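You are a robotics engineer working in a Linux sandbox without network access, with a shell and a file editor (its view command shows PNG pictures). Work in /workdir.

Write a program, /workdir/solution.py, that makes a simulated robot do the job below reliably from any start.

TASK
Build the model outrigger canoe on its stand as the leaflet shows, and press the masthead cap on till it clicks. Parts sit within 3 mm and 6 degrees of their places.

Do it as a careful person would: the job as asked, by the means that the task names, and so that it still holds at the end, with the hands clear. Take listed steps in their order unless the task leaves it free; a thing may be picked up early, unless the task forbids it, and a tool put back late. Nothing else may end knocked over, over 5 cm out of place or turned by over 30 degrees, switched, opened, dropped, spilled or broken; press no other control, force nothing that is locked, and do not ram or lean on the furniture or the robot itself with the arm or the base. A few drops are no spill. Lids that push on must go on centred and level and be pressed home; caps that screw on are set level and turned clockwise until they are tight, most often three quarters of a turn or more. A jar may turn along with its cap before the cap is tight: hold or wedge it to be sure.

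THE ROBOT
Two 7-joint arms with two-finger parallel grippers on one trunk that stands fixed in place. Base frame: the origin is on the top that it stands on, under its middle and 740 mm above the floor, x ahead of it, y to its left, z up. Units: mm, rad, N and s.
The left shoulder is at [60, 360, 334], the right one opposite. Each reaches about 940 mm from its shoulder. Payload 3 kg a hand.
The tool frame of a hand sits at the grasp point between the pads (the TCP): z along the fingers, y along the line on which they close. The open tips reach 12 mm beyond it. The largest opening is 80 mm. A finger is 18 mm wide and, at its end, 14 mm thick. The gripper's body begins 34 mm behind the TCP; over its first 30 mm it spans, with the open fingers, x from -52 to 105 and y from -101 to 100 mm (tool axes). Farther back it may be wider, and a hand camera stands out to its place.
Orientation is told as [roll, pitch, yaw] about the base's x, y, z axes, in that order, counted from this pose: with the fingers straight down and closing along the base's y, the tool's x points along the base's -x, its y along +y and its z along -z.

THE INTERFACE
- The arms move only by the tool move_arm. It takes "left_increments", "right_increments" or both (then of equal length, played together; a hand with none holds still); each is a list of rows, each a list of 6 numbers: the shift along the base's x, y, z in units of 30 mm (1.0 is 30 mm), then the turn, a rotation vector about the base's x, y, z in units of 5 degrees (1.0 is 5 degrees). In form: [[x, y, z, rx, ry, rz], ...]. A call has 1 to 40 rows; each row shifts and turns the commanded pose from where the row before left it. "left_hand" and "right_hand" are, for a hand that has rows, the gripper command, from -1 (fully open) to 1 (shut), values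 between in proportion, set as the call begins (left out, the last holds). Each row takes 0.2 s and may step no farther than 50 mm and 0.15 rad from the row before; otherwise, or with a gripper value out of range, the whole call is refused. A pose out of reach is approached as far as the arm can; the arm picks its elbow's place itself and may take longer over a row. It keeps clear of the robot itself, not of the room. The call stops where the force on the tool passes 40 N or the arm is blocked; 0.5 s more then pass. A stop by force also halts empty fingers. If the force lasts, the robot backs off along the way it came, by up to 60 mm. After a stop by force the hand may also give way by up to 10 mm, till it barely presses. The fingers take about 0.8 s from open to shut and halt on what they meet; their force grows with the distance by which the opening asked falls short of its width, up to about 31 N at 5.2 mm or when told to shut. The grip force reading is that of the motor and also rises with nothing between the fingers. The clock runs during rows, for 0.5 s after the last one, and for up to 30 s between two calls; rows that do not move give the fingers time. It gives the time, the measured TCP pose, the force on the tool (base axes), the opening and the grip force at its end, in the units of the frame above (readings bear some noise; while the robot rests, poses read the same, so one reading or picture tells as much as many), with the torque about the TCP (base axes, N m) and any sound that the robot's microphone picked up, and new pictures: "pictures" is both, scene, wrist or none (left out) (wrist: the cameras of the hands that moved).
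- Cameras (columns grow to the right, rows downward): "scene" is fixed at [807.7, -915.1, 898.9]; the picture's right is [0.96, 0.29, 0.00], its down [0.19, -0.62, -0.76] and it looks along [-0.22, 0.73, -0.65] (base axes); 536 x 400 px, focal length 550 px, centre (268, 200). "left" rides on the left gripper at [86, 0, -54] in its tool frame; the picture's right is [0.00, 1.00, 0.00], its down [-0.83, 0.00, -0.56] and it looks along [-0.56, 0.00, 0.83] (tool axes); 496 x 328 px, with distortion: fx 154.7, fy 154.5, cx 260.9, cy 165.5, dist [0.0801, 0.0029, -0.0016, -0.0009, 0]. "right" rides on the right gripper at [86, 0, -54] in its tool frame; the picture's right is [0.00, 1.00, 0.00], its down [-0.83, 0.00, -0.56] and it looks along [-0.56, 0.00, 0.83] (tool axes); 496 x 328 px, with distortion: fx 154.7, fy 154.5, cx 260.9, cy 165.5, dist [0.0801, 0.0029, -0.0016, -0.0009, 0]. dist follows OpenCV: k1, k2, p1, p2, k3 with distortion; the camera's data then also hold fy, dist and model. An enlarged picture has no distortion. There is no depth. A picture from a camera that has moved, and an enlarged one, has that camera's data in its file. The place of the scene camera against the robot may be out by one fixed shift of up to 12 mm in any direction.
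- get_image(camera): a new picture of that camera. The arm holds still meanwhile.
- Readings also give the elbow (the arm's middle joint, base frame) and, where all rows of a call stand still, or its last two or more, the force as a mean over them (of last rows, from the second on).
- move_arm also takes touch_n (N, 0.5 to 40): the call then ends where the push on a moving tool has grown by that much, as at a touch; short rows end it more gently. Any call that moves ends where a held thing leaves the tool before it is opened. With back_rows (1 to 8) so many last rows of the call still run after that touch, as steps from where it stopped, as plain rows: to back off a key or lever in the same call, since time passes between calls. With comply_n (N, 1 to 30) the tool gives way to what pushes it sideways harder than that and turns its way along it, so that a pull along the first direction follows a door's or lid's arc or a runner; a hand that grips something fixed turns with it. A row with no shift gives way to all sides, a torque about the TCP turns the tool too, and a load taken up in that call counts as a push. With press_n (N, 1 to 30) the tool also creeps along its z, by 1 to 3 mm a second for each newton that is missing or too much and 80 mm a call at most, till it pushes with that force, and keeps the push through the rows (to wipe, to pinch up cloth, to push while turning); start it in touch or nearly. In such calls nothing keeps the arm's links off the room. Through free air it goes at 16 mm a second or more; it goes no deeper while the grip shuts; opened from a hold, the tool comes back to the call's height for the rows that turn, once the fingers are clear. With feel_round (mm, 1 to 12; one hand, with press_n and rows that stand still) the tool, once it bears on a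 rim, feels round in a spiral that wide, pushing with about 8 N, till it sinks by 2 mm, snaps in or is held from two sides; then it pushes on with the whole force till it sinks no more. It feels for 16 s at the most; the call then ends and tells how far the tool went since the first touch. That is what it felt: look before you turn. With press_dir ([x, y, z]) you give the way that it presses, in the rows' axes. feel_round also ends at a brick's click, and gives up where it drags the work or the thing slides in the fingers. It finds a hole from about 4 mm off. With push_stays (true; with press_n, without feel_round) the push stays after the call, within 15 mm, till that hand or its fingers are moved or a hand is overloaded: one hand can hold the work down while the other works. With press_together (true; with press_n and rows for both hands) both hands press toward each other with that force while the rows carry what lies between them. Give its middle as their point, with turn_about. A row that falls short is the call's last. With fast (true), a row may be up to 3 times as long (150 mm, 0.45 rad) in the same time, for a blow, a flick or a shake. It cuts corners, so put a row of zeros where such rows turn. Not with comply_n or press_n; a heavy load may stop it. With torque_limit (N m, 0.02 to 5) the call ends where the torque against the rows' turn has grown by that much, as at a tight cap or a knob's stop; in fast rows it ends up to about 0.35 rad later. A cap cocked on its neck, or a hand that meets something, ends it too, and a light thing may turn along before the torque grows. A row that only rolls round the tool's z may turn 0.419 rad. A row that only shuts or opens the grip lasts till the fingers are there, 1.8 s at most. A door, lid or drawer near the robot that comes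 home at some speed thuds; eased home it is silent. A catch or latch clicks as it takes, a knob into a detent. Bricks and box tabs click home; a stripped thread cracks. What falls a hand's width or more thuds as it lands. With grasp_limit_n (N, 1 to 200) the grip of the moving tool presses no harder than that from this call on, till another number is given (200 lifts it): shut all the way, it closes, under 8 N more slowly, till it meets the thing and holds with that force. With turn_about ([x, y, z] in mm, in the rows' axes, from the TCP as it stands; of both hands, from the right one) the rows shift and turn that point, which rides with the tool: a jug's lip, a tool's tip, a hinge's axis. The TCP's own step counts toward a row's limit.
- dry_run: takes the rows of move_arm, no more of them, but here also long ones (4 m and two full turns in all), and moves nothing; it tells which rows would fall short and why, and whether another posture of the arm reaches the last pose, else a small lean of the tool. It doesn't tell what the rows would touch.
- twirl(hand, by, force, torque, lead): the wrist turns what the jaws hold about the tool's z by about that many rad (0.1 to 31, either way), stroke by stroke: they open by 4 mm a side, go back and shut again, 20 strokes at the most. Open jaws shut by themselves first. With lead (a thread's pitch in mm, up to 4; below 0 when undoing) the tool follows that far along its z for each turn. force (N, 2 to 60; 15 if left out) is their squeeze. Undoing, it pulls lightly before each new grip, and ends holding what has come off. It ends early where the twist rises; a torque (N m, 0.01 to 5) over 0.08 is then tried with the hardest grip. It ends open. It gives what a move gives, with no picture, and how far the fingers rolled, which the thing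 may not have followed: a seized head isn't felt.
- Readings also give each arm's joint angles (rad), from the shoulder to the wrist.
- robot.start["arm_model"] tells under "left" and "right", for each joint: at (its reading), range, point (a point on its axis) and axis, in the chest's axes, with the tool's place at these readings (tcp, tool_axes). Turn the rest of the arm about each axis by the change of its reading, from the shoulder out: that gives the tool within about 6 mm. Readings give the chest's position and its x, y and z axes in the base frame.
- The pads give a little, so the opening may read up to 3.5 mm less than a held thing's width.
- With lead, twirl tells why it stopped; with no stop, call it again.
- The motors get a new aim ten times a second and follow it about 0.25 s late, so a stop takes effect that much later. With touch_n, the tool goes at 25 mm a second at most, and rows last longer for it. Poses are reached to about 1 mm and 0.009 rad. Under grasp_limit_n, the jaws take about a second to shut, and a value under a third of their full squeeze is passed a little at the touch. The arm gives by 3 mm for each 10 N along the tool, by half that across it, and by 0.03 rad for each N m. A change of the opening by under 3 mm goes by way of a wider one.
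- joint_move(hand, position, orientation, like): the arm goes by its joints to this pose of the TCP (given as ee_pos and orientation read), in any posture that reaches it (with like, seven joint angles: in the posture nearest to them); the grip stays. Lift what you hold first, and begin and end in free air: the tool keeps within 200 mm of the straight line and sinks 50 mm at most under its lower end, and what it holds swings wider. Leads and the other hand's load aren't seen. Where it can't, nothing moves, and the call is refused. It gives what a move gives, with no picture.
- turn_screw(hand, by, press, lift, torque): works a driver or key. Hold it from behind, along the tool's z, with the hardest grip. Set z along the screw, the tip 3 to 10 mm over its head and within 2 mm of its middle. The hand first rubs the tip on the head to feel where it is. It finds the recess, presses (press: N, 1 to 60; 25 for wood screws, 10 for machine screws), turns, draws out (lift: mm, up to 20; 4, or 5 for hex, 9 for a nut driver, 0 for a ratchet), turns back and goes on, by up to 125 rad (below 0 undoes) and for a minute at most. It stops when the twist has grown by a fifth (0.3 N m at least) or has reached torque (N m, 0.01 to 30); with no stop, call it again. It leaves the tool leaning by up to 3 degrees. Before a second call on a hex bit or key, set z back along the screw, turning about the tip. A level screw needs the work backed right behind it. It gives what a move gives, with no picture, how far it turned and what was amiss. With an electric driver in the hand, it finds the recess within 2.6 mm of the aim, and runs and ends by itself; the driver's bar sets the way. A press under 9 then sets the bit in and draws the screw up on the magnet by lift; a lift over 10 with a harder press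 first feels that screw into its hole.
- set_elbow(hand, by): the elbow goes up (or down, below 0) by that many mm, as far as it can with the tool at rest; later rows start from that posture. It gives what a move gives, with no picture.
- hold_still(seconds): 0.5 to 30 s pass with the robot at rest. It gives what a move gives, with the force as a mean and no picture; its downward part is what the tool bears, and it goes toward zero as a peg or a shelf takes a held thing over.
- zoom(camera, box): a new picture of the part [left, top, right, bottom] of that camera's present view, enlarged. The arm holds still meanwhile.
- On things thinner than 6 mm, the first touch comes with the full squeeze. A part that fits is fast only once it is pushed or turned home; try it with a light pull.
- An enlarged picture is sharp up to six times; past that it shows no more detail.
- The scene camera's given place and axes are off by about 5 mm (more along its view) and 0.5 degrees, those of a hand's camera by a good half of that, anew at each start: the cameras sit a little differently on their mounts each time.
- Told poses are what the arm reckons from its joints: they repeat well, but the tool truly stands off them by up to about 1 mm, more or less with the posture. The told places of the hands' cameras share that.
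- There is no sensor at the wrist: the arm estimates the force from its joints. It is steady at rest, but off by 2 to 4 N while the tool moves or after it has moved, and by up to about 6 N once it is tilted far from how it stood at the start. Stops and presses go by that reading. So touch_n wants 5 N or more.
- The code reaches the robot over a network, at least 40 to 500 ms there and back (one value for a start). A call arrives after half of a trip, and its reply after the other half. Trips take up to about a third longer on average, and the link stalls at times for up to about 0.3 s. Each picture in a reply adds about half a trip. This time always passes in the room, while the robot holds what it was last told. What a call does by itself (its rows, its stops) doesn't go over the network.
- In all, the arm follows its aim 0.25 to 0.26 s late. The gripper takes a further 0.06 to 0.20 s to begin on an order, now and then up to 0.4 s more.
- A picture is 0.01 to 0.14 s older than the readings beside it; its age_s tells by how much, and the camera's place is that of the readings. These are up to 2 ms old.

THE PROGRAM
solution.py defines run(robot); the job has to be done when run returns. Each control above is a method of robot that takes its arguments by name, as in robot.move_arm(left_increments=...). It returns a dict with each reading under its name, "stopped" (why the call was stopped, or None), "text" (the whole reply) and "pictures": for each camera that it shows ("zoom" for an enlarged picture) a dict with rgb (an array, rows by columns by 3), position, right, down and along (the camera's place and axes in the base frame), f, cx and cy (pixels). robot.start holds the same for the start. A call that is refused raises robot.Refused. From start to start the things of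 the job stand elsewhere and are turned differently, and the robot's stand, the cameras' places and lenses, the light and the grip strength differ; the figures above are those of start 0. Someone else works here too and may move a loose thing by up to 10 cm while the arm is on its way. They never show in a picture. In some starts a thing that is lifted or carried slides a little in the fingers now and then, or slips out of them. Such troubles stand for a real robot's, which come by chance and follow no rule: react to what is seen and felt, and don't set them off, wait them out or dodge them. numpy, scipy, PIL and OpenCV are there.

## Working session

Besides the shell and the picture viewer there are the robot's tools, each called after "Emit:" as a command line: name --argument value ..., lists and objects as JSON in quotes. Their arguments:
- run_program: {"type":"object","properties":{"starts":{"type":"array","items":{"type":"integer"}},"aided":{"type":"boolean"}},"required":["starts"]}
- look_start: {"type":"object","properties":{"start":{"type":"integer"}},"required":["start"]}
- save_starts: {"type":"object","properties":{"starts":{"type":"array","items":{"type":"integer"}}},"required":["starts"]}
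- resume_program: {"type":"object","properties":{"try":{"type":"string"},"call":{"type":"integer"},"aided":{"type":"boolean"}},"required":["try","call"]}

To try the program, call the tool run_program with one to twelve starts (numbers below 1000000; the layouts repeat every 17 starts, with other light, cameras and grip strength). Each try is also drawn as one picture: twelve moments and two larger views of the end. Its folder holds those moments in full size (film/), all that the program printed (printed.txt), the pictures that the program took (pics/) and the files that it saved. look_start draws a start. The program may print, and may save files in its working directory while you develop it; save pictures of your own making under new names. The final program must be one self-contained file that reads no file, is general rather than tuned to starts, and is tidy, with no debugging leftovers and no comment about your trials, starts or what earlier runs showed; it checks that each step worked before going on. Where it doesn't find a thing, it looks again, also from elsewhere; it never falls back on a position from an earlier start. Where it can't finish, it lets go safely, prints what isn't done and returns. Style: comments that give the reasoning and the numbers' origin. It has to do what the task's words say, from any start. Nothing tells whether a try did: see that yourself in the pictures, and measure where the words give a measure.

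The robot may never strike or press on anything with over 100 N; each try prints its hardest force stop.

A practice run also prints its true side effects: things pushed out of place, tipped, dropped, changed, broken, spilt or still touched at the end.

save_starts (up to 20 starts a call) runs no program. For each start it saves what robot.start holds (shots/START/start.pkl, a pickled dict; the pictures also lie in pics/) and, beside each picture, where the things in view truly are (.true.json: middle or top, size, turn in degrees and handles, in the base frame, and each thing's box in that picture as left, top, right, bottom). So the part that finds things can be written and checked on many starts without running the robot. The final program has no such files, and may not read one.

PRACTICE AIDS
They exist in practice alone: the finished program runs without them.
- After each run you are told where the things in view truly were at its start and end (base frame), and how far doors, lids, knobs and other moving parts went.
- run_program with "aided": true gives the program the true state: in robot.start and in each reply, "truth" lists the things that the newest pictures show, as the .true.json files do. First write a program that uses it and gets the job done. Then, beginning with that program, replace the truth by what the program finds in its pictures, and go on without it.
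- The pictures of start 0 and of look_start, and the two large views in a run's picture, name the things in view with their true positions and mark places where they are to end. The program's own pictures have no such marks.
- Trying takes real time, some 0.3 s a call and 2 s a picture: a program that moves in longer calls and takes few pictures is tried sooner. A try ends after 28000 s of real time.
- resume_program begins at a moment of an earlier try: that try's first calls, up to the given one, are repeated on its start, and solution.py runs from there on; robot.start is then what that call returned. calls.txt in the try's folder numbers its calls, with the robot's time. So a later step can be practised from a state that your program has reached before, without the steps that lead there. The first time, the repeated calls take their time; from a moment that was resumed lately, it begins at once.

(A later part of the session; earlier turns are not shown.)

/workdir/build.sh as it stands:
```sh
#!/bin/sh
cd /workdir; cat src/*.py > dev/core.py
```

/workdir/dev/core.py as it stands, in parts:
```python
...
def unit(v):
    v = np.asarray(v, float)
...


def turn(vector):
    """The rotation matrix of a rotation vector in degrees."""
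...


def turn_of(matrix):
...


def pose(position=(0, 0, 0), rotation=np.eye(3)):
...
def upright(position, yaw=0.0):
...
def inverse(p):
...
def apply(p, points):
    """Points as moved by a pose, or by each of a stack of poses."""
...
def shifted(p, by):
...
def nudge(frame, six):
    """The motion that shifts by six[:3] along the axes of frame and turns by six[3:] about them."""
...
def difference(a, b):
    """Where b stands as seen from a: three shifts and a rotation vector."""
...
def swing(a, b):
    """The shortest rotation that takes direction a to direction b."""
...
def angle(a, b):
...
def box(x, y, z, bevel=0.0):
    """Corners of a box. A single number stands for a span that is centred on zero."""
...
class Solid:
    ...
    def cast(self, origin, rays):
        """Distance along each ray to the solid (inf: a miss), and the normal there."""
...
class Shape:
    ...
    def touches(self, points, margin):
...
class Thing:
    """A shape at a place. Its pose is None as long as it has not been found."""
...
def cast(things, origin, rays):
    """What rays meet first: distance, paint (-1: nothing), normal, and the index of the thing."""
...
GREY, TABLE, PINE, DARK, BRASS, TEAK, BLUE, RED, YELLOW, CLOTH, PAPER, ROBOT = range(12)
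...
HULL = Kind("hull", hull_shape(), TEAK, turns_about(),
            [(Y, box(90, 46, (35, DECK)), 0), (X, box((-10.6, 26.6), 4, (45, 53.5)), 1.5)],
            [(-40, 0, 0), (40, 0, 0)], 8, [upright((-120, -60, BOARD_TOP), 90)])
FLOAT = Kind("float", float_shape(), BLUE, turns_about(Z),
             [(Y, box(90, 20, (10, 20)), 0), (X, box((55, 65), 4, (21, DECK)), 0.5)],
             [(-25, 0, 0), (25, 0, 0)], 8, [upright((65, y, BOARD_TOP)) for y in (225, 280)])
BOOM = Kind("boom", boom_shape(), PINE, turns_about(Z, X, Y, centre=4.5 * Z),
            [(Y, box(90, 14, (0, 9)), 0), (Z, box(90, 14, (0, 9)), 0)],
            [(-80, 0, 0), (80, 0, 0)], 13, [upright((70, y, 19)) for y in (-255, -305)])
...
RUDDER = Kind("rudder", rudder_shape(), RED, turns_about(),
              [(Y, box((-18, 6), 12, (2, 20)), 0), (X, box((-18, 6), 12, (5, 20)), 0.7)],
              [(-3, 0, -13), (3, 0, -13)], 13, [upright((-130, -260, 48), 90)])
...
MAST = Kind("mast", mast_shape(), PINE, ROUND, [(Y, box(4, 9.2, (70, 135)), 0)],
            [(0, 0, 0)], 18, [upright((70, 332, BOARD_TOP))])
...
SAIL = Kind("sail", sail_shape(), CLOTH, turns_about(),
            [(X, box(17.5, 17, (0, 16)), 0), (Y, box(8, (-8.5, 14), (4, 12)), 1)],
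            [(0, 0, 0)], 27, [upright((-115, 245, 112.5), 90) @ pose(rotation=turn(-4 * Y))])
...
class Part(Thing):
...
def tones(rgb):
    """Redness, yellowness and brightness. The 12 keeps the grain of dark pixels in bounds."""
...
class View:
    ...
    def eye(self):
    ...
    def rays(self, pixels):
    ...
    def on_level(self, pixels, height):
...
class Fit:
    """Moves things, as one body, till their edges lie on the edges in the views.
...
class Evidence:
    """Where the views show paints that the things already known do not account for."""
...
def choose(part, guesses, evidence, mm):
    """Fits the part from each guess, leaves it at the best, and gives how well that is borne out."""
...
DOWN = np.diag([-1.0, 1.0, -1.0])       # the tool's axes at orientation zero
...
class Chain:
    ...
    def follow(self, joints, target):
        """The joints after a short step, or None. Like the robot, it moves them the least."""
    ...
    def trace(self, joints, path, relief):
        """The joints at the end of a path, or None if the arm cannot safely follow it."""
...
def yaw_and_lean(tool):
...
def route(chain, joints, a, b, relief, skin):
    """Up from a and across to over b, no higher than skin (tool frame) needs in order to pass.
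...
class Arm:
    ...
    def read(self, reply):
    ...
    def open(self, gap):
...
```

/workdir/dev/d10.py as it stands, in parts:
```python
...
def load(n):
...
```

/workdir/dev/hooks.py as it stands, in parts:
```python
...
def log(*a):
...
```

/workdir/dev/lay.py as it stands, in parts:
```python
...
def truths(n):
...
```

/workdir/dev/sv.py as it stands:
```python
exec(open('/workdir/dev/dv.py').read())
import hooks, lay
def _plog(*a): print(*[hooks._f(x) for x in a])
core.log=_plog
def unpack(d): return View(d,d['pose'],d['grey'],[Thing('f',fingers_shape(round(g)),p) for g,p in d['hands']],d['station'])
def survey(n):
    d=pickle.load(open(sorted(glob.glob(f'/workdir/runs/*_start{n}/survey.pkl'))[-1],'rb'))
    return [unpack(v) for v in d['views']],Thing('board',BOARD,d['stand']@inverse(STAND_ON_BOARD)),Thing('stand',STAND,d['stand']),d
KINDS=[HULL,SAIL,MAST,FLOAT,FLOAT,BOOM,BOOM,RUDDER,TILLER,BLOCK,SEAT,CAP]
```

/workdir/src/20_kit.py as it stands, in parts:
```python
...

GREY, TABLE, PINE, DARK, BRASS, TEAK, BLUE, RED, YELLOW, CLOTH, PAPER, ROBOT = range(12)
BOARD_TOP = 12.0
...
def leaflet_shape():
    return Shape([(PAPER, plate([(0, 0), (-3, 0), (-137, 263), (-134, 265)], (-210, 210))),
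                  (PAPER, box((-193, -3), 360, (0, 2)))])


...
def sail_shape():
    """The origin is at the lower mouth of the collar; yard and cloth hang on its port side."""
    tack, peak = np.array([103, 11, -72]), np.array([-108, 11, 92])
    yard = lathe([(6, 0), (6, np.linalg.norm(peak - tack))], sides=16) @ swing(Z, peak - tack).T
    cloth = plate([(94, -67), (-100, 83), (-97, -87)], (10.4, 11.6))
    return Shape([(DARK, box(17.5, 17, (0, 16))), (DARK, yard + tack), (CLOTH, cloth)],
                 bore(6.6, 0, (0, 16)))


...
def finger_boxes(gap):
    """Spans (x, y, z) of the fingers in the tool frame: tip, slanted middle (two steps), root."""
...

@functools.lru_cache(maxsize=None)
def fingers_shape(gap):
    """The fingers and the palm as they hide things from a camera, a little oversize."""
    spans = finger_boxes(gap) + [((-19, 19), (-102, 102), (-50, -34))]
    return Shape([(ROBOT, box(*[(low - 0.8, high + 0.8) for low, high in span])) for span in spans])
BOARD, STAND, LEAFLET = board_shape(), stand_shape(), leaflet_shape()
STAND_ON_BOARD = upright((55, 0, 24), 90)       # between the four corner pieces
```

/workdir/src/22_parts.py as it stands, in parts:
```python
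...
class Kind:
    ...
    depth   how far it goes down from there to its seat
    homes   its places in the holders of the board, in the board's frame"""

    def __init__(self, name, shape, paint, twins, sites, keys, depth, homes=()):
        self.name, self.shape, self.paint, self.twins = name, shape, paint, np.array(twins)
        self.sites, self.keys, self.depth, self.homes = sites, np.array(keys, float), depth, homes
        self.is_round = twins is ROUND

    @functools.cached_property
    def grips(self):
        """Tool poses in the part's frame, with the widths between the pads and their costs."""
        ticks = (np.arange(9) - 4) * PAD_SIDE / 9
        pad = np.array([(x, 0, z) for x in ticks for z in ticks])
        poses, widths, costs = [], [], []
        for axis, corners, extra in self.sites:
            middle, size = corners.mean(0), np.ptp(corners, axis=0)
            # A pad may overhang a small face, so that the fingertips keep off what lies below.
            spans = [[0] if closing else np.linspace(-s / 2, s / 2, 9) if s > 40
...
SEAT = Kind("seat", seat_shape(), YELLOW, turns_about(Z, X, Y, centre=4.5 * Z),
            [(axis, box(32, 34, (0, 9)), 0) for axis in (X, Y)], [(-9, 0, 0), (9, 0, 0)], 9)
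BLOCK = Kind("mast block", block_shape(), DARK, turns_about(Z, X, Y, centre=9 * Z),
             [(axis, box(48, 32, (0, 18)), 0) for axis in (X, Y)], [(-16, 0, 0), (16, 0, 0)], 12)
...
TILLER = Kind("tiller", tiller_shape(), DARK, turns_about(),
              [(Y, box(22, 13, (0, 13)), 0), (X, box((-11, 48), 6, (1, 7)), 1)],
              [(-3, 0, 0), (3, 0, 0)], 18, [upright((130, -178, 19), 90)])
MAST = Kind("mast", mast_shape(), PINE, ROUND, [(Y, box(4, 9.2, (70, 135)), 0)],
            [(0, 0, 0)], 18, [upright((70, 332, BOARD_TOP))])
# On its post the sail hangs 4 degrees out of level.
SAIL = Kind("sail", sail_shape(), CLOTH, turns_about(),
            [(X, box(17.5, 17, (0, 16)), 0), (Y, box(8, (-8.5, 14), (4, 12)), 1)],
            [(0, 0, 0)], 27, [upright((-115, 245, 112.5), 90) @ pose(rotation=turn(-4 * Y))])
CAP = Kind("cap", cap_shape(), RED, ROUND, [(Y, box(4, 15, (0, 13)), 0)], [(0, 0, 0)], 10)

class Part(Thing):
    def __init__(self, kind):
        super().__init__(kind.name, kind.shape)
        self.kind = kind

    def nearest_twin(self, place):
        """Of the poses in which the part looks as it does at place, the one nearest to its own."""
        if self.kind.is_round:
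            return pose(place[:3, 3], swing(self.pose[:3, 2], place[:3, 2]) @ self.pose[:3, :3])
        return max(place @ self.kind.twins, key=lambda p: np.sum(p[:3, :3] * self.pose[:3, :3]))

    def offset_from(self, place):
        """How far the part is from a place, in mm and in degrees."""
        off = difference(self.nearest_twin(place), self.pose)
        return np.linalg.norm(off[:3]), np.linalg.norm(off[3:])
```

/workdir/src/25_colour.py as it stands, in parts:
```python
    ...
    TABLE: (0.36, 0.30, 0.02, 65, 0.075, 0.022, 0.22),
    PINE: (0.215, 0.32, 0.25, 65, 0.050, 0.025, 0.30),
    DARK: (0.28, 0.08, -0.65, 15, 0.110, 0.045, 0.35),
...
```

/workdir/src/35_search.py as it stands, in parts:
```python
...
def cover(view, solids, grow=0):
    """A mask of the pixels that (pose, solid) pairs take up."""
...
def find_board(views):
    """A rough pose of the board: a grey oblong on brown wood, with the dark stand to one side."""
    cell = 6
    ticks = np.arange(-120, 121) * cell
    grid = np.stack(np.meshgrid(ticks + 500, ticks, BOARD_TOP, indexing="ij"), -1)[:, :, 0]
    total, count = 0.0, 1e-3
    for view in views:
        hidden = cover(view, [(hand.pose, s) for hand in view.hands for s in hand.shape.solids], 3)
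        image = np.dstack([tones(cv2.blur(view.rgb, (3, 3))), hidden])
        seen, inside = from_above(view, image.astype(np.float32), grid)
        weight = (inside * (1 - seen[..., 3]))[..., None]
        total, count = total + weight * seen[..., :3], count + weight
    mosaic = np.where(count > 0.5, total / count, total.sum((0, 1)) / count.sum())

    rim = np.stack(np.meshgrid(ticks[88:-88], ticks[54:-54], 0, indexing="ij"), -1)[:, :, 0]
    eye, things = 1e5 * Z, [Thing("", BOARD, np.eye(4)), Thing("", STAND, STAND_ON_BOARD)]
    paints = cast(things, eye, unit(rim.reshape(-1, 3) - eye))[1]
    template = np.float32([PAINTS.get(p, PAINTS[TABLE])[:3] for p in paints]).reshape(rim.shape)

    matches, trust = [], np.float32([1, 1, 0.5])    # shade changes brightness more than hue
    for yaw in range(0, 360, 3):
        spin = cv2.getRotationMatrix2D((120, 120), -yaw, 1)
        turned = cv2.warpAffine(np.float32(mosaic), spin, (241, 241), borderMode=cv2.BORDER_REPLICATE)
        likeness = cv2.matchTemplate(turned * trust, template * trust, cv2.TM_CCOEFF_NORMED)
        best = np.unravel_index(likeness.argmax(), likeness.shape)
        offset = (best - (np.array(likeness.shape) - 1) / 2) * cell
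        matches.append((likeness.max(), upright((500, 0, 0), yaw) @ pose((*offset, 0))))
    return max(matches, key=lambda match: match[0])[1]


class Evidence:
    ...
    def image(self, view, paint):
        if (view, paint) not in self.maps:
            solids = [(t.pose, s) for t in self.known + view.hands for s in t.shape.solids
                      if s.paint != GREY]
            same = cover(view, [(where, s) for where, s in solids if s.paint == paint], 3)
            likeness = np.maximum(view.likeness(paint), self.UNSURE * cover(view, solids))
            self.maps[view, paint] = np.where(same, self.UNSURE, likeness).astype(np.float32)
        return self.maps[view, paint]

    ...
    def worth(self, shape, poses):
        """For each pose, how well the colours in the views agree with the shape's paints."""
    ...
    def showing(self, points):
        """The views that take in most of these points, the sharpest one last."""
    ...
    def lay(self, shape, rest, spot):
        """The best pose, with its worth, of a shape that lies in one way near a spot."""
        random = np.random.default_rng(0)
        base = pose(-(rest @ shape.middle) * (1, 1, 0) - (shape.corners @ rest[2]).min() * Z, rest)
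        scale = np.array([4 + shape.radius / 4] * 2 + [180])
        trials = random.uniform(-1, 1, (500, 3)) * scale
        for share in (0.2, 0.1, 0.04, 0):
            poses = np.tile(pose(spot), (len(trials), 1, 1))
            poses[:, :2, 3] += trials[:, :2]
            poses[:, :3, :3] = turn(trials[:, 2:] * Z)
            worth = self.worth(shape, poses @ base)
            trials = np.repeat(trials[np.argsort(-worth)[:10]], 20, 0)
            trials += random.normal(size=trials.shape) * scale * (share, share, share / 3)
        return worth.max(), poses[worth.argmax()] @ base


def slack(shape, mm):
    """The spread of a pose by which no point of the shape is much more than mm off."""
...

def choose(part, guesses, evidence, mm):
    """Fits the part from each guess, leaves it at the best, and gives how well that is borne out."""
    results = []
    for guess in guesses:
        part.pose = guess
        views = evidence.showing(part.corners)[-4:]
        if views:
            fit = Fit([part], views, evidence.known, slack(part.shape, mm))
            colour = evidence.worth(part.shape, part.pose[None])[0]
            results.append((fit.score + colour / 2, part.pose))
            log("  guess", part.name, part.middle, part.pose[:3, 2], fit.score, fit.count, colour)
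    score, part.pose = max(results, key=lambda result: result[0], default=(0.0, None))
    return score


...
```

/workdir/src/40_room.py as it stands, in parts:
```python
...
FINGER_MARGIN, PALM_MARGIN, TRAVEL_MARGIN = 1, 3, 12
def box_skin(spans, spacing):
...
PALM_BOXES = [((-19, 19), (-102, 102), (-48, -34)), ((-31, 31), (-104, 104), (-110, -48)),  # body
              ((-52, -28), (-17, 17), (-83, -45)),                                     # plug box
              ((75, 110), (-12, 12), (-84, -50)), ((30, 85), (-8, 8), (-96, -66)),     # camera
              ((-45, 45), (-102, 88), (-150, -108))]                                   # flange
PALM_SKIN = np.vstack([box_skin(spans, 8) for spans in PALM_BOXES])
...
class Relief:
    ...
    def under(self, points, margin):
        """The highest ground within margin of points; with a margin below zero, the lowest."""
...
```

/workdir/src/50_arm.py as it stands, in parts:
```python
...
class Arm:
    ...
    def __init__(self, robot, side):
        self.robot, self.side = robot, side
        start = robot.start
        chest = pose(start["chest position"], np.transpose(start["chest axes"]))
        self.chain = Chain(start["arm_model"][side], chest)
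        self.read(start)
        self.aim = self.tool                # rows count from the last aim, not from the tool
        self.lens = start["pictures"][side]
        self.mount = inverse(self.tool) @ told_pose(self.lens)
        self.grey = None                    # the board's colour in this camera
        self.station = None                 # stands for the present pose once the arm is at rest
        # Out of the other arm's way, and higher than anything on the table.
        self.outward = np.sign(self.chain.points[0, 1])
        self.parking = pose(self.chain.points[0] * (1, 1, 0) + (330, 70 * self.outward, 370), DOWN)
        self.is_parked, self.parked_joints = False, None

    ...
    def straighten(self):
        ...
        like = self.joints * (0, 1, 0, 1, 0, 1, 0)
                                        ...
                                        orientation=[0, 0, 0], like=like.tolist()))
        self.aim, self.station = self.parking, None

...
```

```bash
cd /workdir && cat > /tmp/t2.py <<'E'
exec(open('/workdir/dev/sv.py').read())
core.log=lambda *a:0
NM='GREY TABLE PINE DARK BRASS TEAK BLUE RED YELLOW CLOTH'.split()
for n in (0,2,4,5,7,8):
    V,board,stand,d=survey(n); known=[board,stand]
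    for k in (HULL,SAIL,MAST,FLOAT,BOOM,RUDDER):
        for h in k.homes:
            p=Part(k); g=board.pose@h
            if n==4 and k is HULL: g=upright((349,-144,12),-87)
            if choose(p,[g],Evidence(V[2:],known),1.5)>.6: known.append(p)
    for cam,vs in (('L',V[2:6]+V[10:14]),('R',V[6:10]+V[14:18])):
        C={i:[] for i in range(-1,12)}
        for v in vs:
            px=np.stack(np.meshgrid(np.arange(2,496,4),np.arange(2,324,4)),-1); r=v.rays(px)
            dep,pa,no,wh=cast(known+v.hands,v.eye,r); g=apply(inverse(board.pose),v.on_level(px,0))
            pa[(pa<0)&(abs(g[:,0])<170)&(abs(g[:,1])<450)]=TABLE
            pa=pa.reshape(px.shape[:2]); t=(tones(v.rgb)-tones(v.grey))[px[...,1],px[...,0]]
            for i in C: C[i].append(t[cv2.erode((pa==i).astype('u1'),np.ones((3,3)))>0])
        o=f'{n}{cam}'
        for i in (GREY,TABLE,TEAK,PINE,CLOTH):
            c=np.vstack(C[i]); o+=f' {NM[i]} '+(' '.join(f'{x:5.2f}' for x in np.median(c,0)) if len(c) else '-')
        print(o)
E
python3 /tmp/t2.py
```

```text
0L GREY  0.00  0.00  0.06 TABLE  0.37  0.31 -0.09 TEAK  0.39  0.34  0.34 PINE  0.25  0.35  0.37 CLOTH  0.09  0.09  0.68
0R GREY -0.02 -0.02  0.02 TABLE  0.34  0.31  0.15 TEAK  0.39  0.40  0.25 PINE  0.19  0.30  0.46 CLOTH -
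2L GREY -0.01  0.02  0.17 TABLE  0.37  0.35  0.10 TEAK  0.37  0.34  0.51 PINE  0.24  0.37  0.42 CLOTH  0.10  0.12  0.53
2R GREY -0.02 -0.01 -0.00 TABLE  0.34  0.30  0.05 TEAK  0.42  0.47  0.14 PINE  0.20  0.31  0.35 CLOTH -
4L GREY  0.02  0.02  0.02 TABLE  0.40  0.37  0.05 TEAK  0.39  0.26  0.25 PINE  0.27  0.37  0.28 CLOTH  0.12  0.14  0.38
4R GREY -0.01 -0.00  0.10 TABLE  0.36  0.31  0.10 TEAK  0.44  0.46  0.21 PINE  0.20  0.33  0.50 CLOTH -
5L GREY -0.02  0.00  0.06 TABLE  0.36  0.35  0.05 TEAK  0.40  0.33  0.34 PINE  0.25  0.35  0.34 CLOTH  0.09  0.12  0.44
5R GREY -0.02 -0.02  0.06 TABLE  0.35  0.28  0.12 TEAK  0.42  0.42  0.27 PINE  0.21  0.31  0.44 CLOTH -
7L GREY -0.00  0.01  0.05 TABLE  0.37  0.35  0.04 TEAK  0.36  0.24  0.34 PINE  0.25  0.35  0.37 CLOTH  0.13  0.14  0.40
7R GREY -0.02 -0.01  0.04 TABLE  0.35  0.32  0.07 TEAK  0.41  0.41  0.28 PINE  0.19  0.32  0.46 CLOTH  0.10  0.09  0.46
8L GREY -0.00  0.01  0.07 TABLE  0.37  0.34 -0.09 TEAK  0.34  0.20  0.44 PINE  0.25  0.36  0.36 CLOTH  0.15  0.16  0.39
8R GREY -0.01 -0.00  0.02 TABLE  0.36  0.34  0.10 TEAK  0.43  0.45  0.23 PINE  0.20  0.34  0.46 CLOTH -
```

```bash
cd /workdir && python3 - <<'E'
def sub(p,*pairs):
    s=open(p).read()
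    for a,b in zip(pairs[::2],pairs[1::2]):
        assert s.count(a)==1,(p,a,s.count(a)); s=s.replace(a,b)
    open(p,'w').write(s)
open('dev/ed.py','w').write('''def sub(p,*pairs):
    p='/workdir/src/'+p; s=open(p).read()
    for a,b in zip(pairs[::2],pairs[1::2]):
        assert s.count(a)==1,(p,a,s.count(a)); s=s.replace(a,b)
    open(p,'w').write(s)
def between(p,a,b,new):
    p='/workdir/src/'+p; s=open(p).read(); i=s.index(a); j=s.index(b,i) if b else len(s)
    open(p,'w').write(s[:i]+new+s[j:])
''')
exec(open('dev/ed.py').read())
sub('20_kit.py',"GREY, TABLE, PINE, DARK, BRASS, TEAK, BLUE, RED, YELLOW, CLOTH, PAPER, ROBOT = range(12)","GREY, PINE, DARK, BRASS, TEAK, BLUE, RED, YELLOW, CREAM, ROBOT = range(10)",
 "[(PAPER, plate","[(CREAM, plate","(PAPER, box","(CREAM, box","(CLOTH, cloth)","(CREAM, cloth)")
sub('22_parts.py',"sail_shape(), CLOTH","sail_shape(), CREAM")
between('22_parts.py','class Part(Thing)',None,'''class Part(Thing):
    def __init__(self, kind):
        super().__init__(kind.name, kind.shape)
        self.kind = kind
        self.views = []         # the close pictures that its pose was taken from
        self.place = None       # its Place, once it is in the model

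    def offset_from(self, where):
        """How far the part is from a pose, in mm and in degrees."""
        off = difference(self.kind.twin_of(where, self.pose), self.pose)
        return np.linalg.norm(off[:3]), np.linalg.norm(off[3:])


''')
sub('22_parts.py','''    @functools.cached_property
    def grips''','''    def twin_of(self, where, near):
        """Of the poses in which a part is the same as at where, the one turned most like near."""
        if self.is_round:
            return pose(where[:3, 3], swing(near[:3, 2], where[:3, 2]) @ near[:3, :3])
        return max(where @ self.twins, key=lambda p: np.sum(p[:3, :3] * near[:3, :3]))

    @functools.cached_property
    def grips''',
"upright((-115, 245, 112.5), 90) @ pose(rotation=turn(-4 * Y))","upright((-115, 245, 112.5), 90) @ pose(rotation=turn((-2, -4, 0)))")
between('25_colour.py','    TABLE:','    PINE','')
between('25_colour.py','    TEAK:','    BLUE','    TEAK: (0.38, 0.35, 0.12, 67, 0.090, 0.030, 0.28),     # the table too\n')
between('25_colour.py','    CLOTH:','}','    CREAM: (0.11, 0.10, 0.40, 55, 0.050, 0.028, 0.28),    # sailcloth and paper\n')
sub('25_colour.py','PINE: (0.215, 0.32, 0.25,','PINE: (0.22, 0.33, 0.33,')
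sub('35_search.py','PAINTS[TABLE]','PAINTS[TEAK]')
between('35_search.py','            solids = [(t.pose, s) for t in self.known','        return self.maps[view, paint]','''            solids = [(t.pose, s) for t in self.known + view.hands for s in t.shape.solids]
            # The drawings on the leaflet have every paint, and the table has that of the hull.
            explained = cover(view, [(where, s) for where, s in solids
                                     if s.paint in (paint, ROBOT) or s is LEAFLET.solids[0]], 3)
            if paint == TEAK:
                explained |= ~cover(view, solids)
            hidden = cover(view, [(where, s) for where, s in solids if s.paint != GREY])
            likeness = np.maximum(view.likeness(paint), self.UNSURE * hidden)
            self.maps[view, paint] = np.where(explained, self.UNSURE, likeness).astype(np.float32)
''')
between('35_search.py','def choose(',None,'''def choose(thing, guesses, evidence, mm):
    """Fits a thing from each guess, leaves it at the best, and gives that fit's score."""
    results = []
    for guess in guesses:
        thing.pose = guess
        views = evidence.showing(thing.corners)[-4:]
        if views:
            fit = Fit([thing], views, evidence.known, slack(thing.shape, mm))
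            colour = evidence.worth(thing.shape, thing.pose[None])[0]
            # Of two poses that are borne out alike, the one that explains more edges is right.
            results.append((fit.score + colour / 3 + np.log(fit.count + 1) / 8, fit.score, thing.pose))
            log("  guess", thing.name, thing.middle, thing.pose[:3, 2], fit.score, fit.count, colour)
    if not results:
        return 0.0
    _, score, thing.pose = max(results, key=lambda result: result[0])
    return score


def bedded(shape, where, relief):
    """The pose, tilted like the ground under it and set down on that ground."""
    skin = shape.skin(160)[0]
    points = apply(where, skin)
    middle = points.mean(0)
    slope = np.linalg.lstsq((points - middle)[:, :2], relief.under(points, -1), rcond=None)[0]
    where = nudge(pose(middle), np.r_[0, 0, 0, turn_of(swing(Z, (*-slope, 1)))]) @ where
    return shifted(where, (1 - relief.room(apply(where, skin), -1)) * Z)


def ways_to_lie(kind, spot, evidence, relief):
    """Likely poses of a part near a spot, each with the worth of its colours, the best first."""
    shape, found = kind.shape, []
    for rest in kind.rests:
        laid = evidence.lay(shape, rest, spot)
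        for quarter in range(4):        # colour alone does not tell one end from another
            flat = nudge(pose(apply(laid, shape.middle)), np.r_[0, 0, 0, 90 * quarter * Z]) @ laid
            for where in (flat, bedded(shape, flat, relief)):
                if all(np.abs(difference(kind.twin_of(other, where), where)).max() > 4
                       for _, other in found):
                    found.append((evidence.worth(shape, where[None])[0], where))
    return sorted(found, key=lambda match: -match[0])


''')
sub('35_search.py','''"""The best pose, with its worth, of a shape''','''"""The best pose of a shape''',"return worth.max(), poses[worth.argmax()] @ base","return poses[worth.argmax()] @ base")
sub('40_room.py','''

@functools.lru_cache(maxsize=None)
def finger_skin''','''
HAND_SKIN = np.vstack([box_skin(spans, 20)       # for travel, whatever the opening
                       for spans in PALM_BOXES + [((-10, 10), (-66, 66), (-36, 12))]])


@functools.lru_cache(maxsize=None)
def finger_skin'''.replace('\n','',1))
sub('50_arm.py',"self.is_parked, self.parked_joints = False, None","self.is_parked = False","self.aim, self.station = self.parking, None","self.aim, self.station, self.is_parked = self.parking, None, True")
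E
cat > src/55_plan.py <<'E'
# ----------------------------------------------------------------------------------------------
# Choosing a grip that suits both where a part lies and where it has to go.
# ----------------------------------------------------------------------------------------------

APPROACH = 30.0             # mm along the fingers by which the hand comes and leaves
PLAYS = (16.0, 10.0, 6.0)   # how much wider than a part the fingers open, as the room allows


def backed(tool, by=APPROACH):
    return tool @ pose(-by * Z)


class End:
    """One end of a carry: what each grip costs with the part in each of some poses."""

    def __init__(self, arm, kind, poses, relief):
        self.kind, self.poses, self.relief = kind, poses, relief
        grips, widths, _ = kind.grips
        self.costs = np.full((len(poses), len(grips)), np.inf)
        self.gaps = {}
        # A first sieve: the corners of the fingertips and of the palm, the plug box and the camera.
        palm = np.vstack([box(*PALM_BOXES[k]) for k in (0, 2, 3)])
        for costs, where in zip(self.costs, poses):
            tools = where @ grips
            lean = angle(tools[:, :3, 2], -Z)
            # The last joint is in mid range with the camera turned 45 degrees off the shoulder.
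            easy = turn(-45 * arm.outward * Z) @ unit((arm.chain.points[0] - where[:3, 3]) * (1, 1, 0))
            for width in np.unique(widths):
                k = np.flatnonzero((widths == width) & (lean < 92))
                k = k[relief.room(apply(tools[k], palm), PALM_MARGIN) >= 0]
                tips = np.vstack([box(*spans) for spans in finger_boxes(width + PLAYS[-1])[::3]])
                k = k[relief.room(apply(tools[k], tips), FINGER_MARGIN) >= 0]
                costs[k] = lean[k] / 120 + (lean[k] / 70) ** 2 + angle(tools[k, :3, 0], easy) / 500

    def tool(self, which, grip):
        return self.poses[which] @ self.kind.grips[0][grip]

    def examine(self, which, grip):
        """Tries the whole hand there, once, and raises the cost if it is cramped or does not fit."""
        if (which, grip) in self.gaps:
            return False
        tool, width = self.tool(which, grip), self.kind.grips[1][grip]
        way = np.array([backed(tool, by) for by in (0, 8, 18, APPROACH)])
        palm = apply(way[::3], PALM_SKIN)
        gap, cost = None, np.inf
        if self.relief.room(palm, PALM_MARGIN).min() >= 0:
            for narrow, play in enumerate(PLAYS):
                room = min(self.relief.room(apply(way, finger_skin(g)), FINGER_MARGIN).min()
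                           for g in (width, width + play))
                if room >= 0:
                    gap = width + play
                    cost = (0.25 * narrow + 0.2 * max(0, 1 - room)
                            + 0.4 * (self.relief.room(palm, 2 * PALM_MARGIN).min() < 0))
                    break
        self.gaps[which, grip] = gap
        self.costs[which, grip] += cost
        return True

    def rule_out(self, which, grip):
        """If the arm cannot take up one grip, it cannot take up those turned the same way."""
        axes = self.kind.grips[0][:, :3, :3]
        self.costs[which, (axes * axes[grip]).sum((1, 2)) > 2.999] = np.inf


@functools.lru_cache(maxsize=None)
def fouls(kind, grip):
    """Whether anything but the pads would touch the part, in the grip or on the way there."""
    tool, width = kind.grips[0][grip], kind.grips[1][grip]
    return any(kind.shape.touches(apply(backed(tool, by), finger_skin(width + 2)), 0.5)
               or kind.shape.touches(apply(backed(tool, by), PALM_SKIN), PALM_MARGIN)
               for by in (0, 15, APPROACH))


def laden_skin(shape, held):
    """The outside of the hand together with a shape that it holds (tool frame)."""
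    return np.vstack([HAND_SKIN, apply(held, np.vstack([shape.skin(400)[0], shape.corners]))])


class Plan:
    """The cheapest way for an arm to carry a part to one of some goals; found tells if there is any."""

    def __init__(self, arm, part, goals, others, shunned=()):
        kind, relief, all_around = part.kind, Relief(others), Relief(others + [part])
        grips, widths, costs = kind.grips
        where = part.pose
        if kind.is_round and angle(where[:3, 2], Z) > 20:       # let the fingers close level
            where = kind.twin_of(where, upright((0, 0, 0), np.degrees(np.arctan2(*where[1::-1, 2]))))
        pick = End(arm, kind, where @ kind.twins, relief)
        put = End(arm, kind, goals, relief)
        live = np.flatnonzero(np.isfinite(pick.costs.min(0) + put.costs.min(0)))
        self.arm, self.found, routes = arm, False, 0
        while len(live) and routes < 60 and not self.found:
            totals = costs[live] + pick.costs[:, live].min(0) + put.costs[:, live].min(0)
            grip, self.cost = live[totals.argmin()], totals.min()
            live = live[np.isfinite(totals)]
            a, b = pick.costs[:, grip].argmin(), put.costs[:, grip].argmin()
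            if not len(live) or fouls(kind, grip):
                live = live[live != grip]
                continue
            if pick.examine(a, grip) or put.examine(b, grip):
                continue
            routes += 1
            grasp, release = pick.tool(a, grip), put.tool(b, grip)
            coming = route(arm.chain, arm.joints, arm.aim, backed(grasp), all_around, HAND_SKIN)
            joints = coming and arm.chain.trace(coming[2], [grasp], relief)
            if joints is None:
                pick.rule_out(a, grip)
                continue
            going = route(arm.chain, joints, grasp, release, relief,
                          laden_skin(kind.shape, inverse(grips[grip])))
            if not going or arm.chain.trace(going[2], [backed(release)], relief) is None:
                put.rule_out(b, grip)
                continue
            self.found, self.grip, self.width = True, grips[grip], widths[grip]
            self.origin, self.goal, self.goal_index = pick.poses[a], goals[b], b
            self.pick_gap, self.put_gap = pick.gaps[a, grip], put.gaps[b, grip]
            log("plan", arm.side, part.name, "cost", self.cost, "grip", self.grip[:3, 3], self.width, self.pick_gap, self.put_gap, yaw_and_lean(grasp), yaw_and_lean(release), "high", going[1][-1][2, 3], "tries", routes, len(pick.gaps))


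E
./build.sh; cat > dev/world.py <<'E'
exec(open('/workdir/dev/sv.py').read())
KN={'hull':HULL,'float':FLOAT,'boom':BOOM,'block':BLOCK,'seat':SEAT,'rudder':RUDDER,'tiller':TILLER,'mast':MAST,'sail':SAIL,'cap':CAP}
class FakeRobot:
    def __init__(s,n): s.start=pickle.load(open(f'/workdir/shots/{n}/start.pkl','rb'))
def arms(n):
    A=[Arm(FakeRobot(n),s) for s in('left','right')]
    for a in A: a.aim=a.tool=a.parking; a.joints=a.chain.follow(np.array([-.09,-.7,-.1,2.61,-.07,1.23,-.14]),a.parking)
    return A
def world(n):
    T=lay.truths(n); B=[t for t in T if t['name']=='canoe work board'][0]['centre']
    board=Thing('board',BOARD,upright((B[0],B[1],0))); stand=Thing('stand',STAND,board.pose@STAND_ON_BOARD)
    L=[t for t in T if 'leaflet' in t['name']]; L=L[0] if L else dict(centre=[B[0]-296,B[1],0],yaw=90)
    leaf=Thing('leaflet',LEAFLET,upright((*L['centre'][:2],0),L['yaw']-90)@pose((96,0,0)))
    parts=[]; rel=Relief([board,stand])
    for t in T:
        k=KN.get(t['name'].split()[-1])
        if k in (None,SAIL,MAST,RUDDER,TILLER,BOOM): continue
        p=Part(k); R=turn(t['yaw']*Z)@(turn(t['tilt']*X) if t['tilt']>60 else np.eye(3))
        p.pose=pose(t['centre']-R@k.shape.middle,R)
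        if 10<t['tilt']<60: p.pose=bedded(k.shape,p.pose,rel)
        else: p.pose=shifted(p.pose,-rel.room(np.vstack([p.corners,apply(p.pose,k.shape.skin(400)[0])]),0)*Z)
        parts.append(p)
    for k in (SAIL,MAST,RUDDER,TILLER,BOOM):
        for h in k.homes: p=Part(k); p.pose=board.pose@h; parts.append(p)
    return [board,stand,leaf],parts
S=lambda x,z,yaw=0,y=0: upright((x,y,z),yaw)
ORDER=[(HULL,[S(0,0)]),(FLOAT,[S(0,0,0,80),S(0,0,0,-80)]),(BOOM,[S(60,44,90),S(-60,44,90)]),(SEAT,[S(-99,44)]),(BLOCK,[S(8,44)]),(RUDDER,[S(-153,44)]),(TILLER,[S(-153,64)]),(MAST,[S(8,44)]),(SAIL,[S(8,179)]),(CAP,[S(8,196)])]
E
cat > /tmp/t3.py <<'E'
exec(open('/workdir/dev/world.py').read())
for n in map(int,sys.argv[1:]):
    fixed,parts=world(n); A=arms(n); print('== layout',n)
    for k,slots in ORDER:
        slots=list(slots)
        for p in sorted([p for p in parts if p.kind is k],key=lambda p:p.pose[2,2]):
            goals=np.concatenate([fixed[1].pose@s@k.twins for s in slots]); t=time.time()
            for a in sorted(A,key=lambda a:np.linalg.norm(a.chain.points[0]-p.middle)):
                pl=Plan(a,p,goals,fixed+[q for q in parts if q is not p])
                if pl.found: break
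                print('   none',a.side,p.name)
            if time.time()-t>3: print('   time',time.time()-t)
            if pl.found: p.pose=pl.goal; slots.pop(pl.goal_index//len(k.twins))
            else: p.pose=goals[0]; slots.pop(0)
E
python3 /tmp/t3.py 2 5
```

```text
== layout 2
plan right hull cost 0.11 grip (11.2 0.00 40.0) 46.00 62.00 62.00 [90.00 (0.00 0.00 0.00)] [90.00 (0.00 0.00 0.00)] high 84.12 tries 1 2
plan left float cost 4.11 grip (60.0 -7.83 35.9) 10.00 26.00 26.00 [132.00 (-0.00 52.5 0.00)] [-0.00 (-0.00 -37.5 -0.00)] high 212.42 tries 18 171
   time 4.882755994796753
plan left float cost 1.67 grip (-23.3 0.00 25.4) 20.00 36.00 36.00 [-0.00 (0.00 -15.0 -0.00)] [-90.00 (0.00 -15.0 -0.00)] high 195.00 tries 3 804
plan right boom cost 0.73 grip (22.5 0.00 14.0) 14.00 30.00 30.00 [0.00 (0.00 0.00 0.00)] [-0.00 (0.00 0.00 0.00)] high 107.00 tries 1 16
plan right boom cost 0.37 grip (0.00 0.00 14.0) 14.00 30.00 30.00 [0.00 (0.00 0.00 0.00)] [-0.00 (0.00 0.00 0.00)] high 107.00 tries 1 3
plan right seat cost 0.97 grip (0.39 0.00 15.5) 34.00 50.00 50.00 [-66.79 (3.15 4.84 0.00)] [90.00 (-0.00 7.50 -0.00)] high 114.27 tries 9 30
plan right mast block cost 0.54 grip (0.00 0.00 14.0) 48.00 64.00 58.00 [86.00 (0.00 0.00 0.00)] [-0.00 (0.00 0.00 0.00)] high 107.00 tries 1 52
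plan right rudder cost 0.42 grip (-8.89 0.00 16.0) 12.00 28.00 28.00 [90.00 (0.00 -7.50 -0.00)] [90.00 (0.00 -7.50 -0.00)] high 128.97 tries 1 40
plan right tiller cost 1.81 grip (-1.15 0.00 16.8) 13.00 29.00 29.00 [90.00 (0.00 -22.5 0.00)] [90.00 (0.00 -22.5 0.00)] high 134.77 tries 1 1079
plan left mast cost 0.24 grip (3.39 0.00 129.8) 9.20 25.20 25.20 [-60.00 (-0.00 7.50 -0.00)] [-90.00 (0.00 7.50 -0.00)] high 227.85 tries 1 1
plan left sail cost 1.37 grip (-5.00 2.75 15.0) 22.50 38.50 38.50 [-90.00 (2.00 4.00 0.00)] [-90.00 (0.00 0.00 0.00)] high 330.27 tries 1 1
plan left cap cost 0.15 grip (0.00 0.00 14.0) 15.00 31.00 31.00 [-56.00 (0.00 0.00 0.00)] [-120.00 (0.00 0.00 0.00)] high 257.28 tries 1 4
== layout 5
plan right hull cost 0.11 grip (11.2 0.00 38.5) 46.00 62.00 62.00 [90.00 (0.00 0.00 0.00)] [90.00 (0.00 0.00 0.00)] high 82.62 tries 1 1
plan left float cost 1.83 grip (60.0 6.00 33.5) 10.00 26.00 26.00 [2.00 (0.00 0.00 0.00)] [-0.00 (0.00 0.00 0.00)] high 227.63 tries 1 757
plan left float cost 1.01 grip (33.8 0.00 22.5) 20.00 36.00 36.00 [-79.00 (0.00 0.00 0.00)] [-90.00 (0.00 0.00 0.00)] high 118.50 tries 1 548
plan right boom cost 0.73 grip (22.5 0.00 14.0) 14.00 30.00 30.00 [0.00 (0.00 0.00 0.00)] [-0.00 (0.00 0.00 0.00)] high 107.00 tries 1 16
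plan right boom cost 0.36 grip (0.00 0.00 14.0) 14.00 30.00 30.00 [0.00 (0.00 0.00 0.00)] [-0.00 (0.00 0.00 0.00)] high 107.00 tries 1 3
plan right seat cost 0.25 grip (0.00 0.00 14.0) 34.00 50.00 50.00 [69.00 (0.00 0.00 0.00)] [90.00 (0.00 0.00 0.00)] high 103.00 tries 1 1
plan right mast block cost 0.51 grip (0.00 0.00 15.5) 32.00 48.00 48.00 [100.00 (-2.32 -16.4 0.00)] [90.00 (0.00 0.00 0.00)] high 111.78 tries 1 23
plan right rudder cost 0.23 grip (-10.0 0.00 14.5) 12.00 28.00 28.00 [90.00 (0.00 0.00 0.00)] [90.00 (0.00 0.00 0.00)] high 127.50 tries 1 1
plan right tiller cost 1.81 grip (-1.15 0.00 16.8) 13.00 29.00 29.00 [90.00 (0.00 -22.5 0.00)] [90.00 (0.00 -22.5 0.00)] high 134.77 tries 1 1079
plan left mast cost 0.24 grip (3.39 0.00 129.8) 9.20 25.20 25.20 [-60.00 (-0.00 7.50 -0.00)] [-90.00 (0.00 7.50 -0.00)] high 227.85 tries 1 1
plan left sail cost 1.37 grip (-5.00 2.75 15.0) 22.50 38.50 38.50 [-90.00 (2.00 4.00 0.00)] [-90.00 (0.00 0.00 0.00)] high 330.27 tries 1 1
plan right cap cost 0.96 grip (1.85 0.00 16.8) 15.00 31.00 31.00 [11.00 (0.00 -22.5 0.00)] [60.00 (-0.00 -22.5 0.00)] high 293.85 tries 1 471
```

```bash
cd /workdir && python3 - <<'E'
exec(open('dev/ed.py').read())
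sub('22_parts.py','box(4, 9.2, (70, 135))','box(4, 9.2, (101, 135))')
E
./build.sh; python3 - <<'E'
exec(open('/workdir/dev/world.py').read())
fixed,parts=world(5); A=arms(5)
for k,slots in ORDER[:6]:
    for p,s in zip([p for p in parts if p.kind is k],slots): p.pose=fixed[1].pose@s
p=[p for p in parts if p.kind is TILLER][0]; rel=Relief(fixed+[q for q in parts if q is not p])
g=pose((0,0,14),DOWN)
for w in (p.pose,fixed[1].pose@S(-153,64)):
    t=w@g; P=apply(t,PALM_SKIN); d=P[:,2]-rel.under(P,3)
    print([rel.room(apply(t,finger_skin(x)),1) for x in (13,19,29)],rel.room(P,3),PALM_SKIN[d.argmin()])
G=TILLER.grips; k=np.argsort(np.abs(G[0]-g).sum((1,2)))[:3]; print(G[0][k][:,:3,3],G[2][k],[fouls(TILLER,i) for i in k])
E
```

```text
[np.float64(1.0000019073486328), np.float64(1.0000019073486328), np.float64(8.000000953674316)] -27.99999237060547 [-23.25  72.   -48.  ]
[np.float64(1.0000076293945312), np.float64(65.00000190734863), np.float64(77.00000095367432)] 27.583351135253906 [ -3.8   0.  -34. ]
[[ 0.    0.   14.  ]
 [ 0.39  0.   13.97]
 [-0.39  0.   13.97]] [0.26 0.25 0.25] [False, False, False]
```

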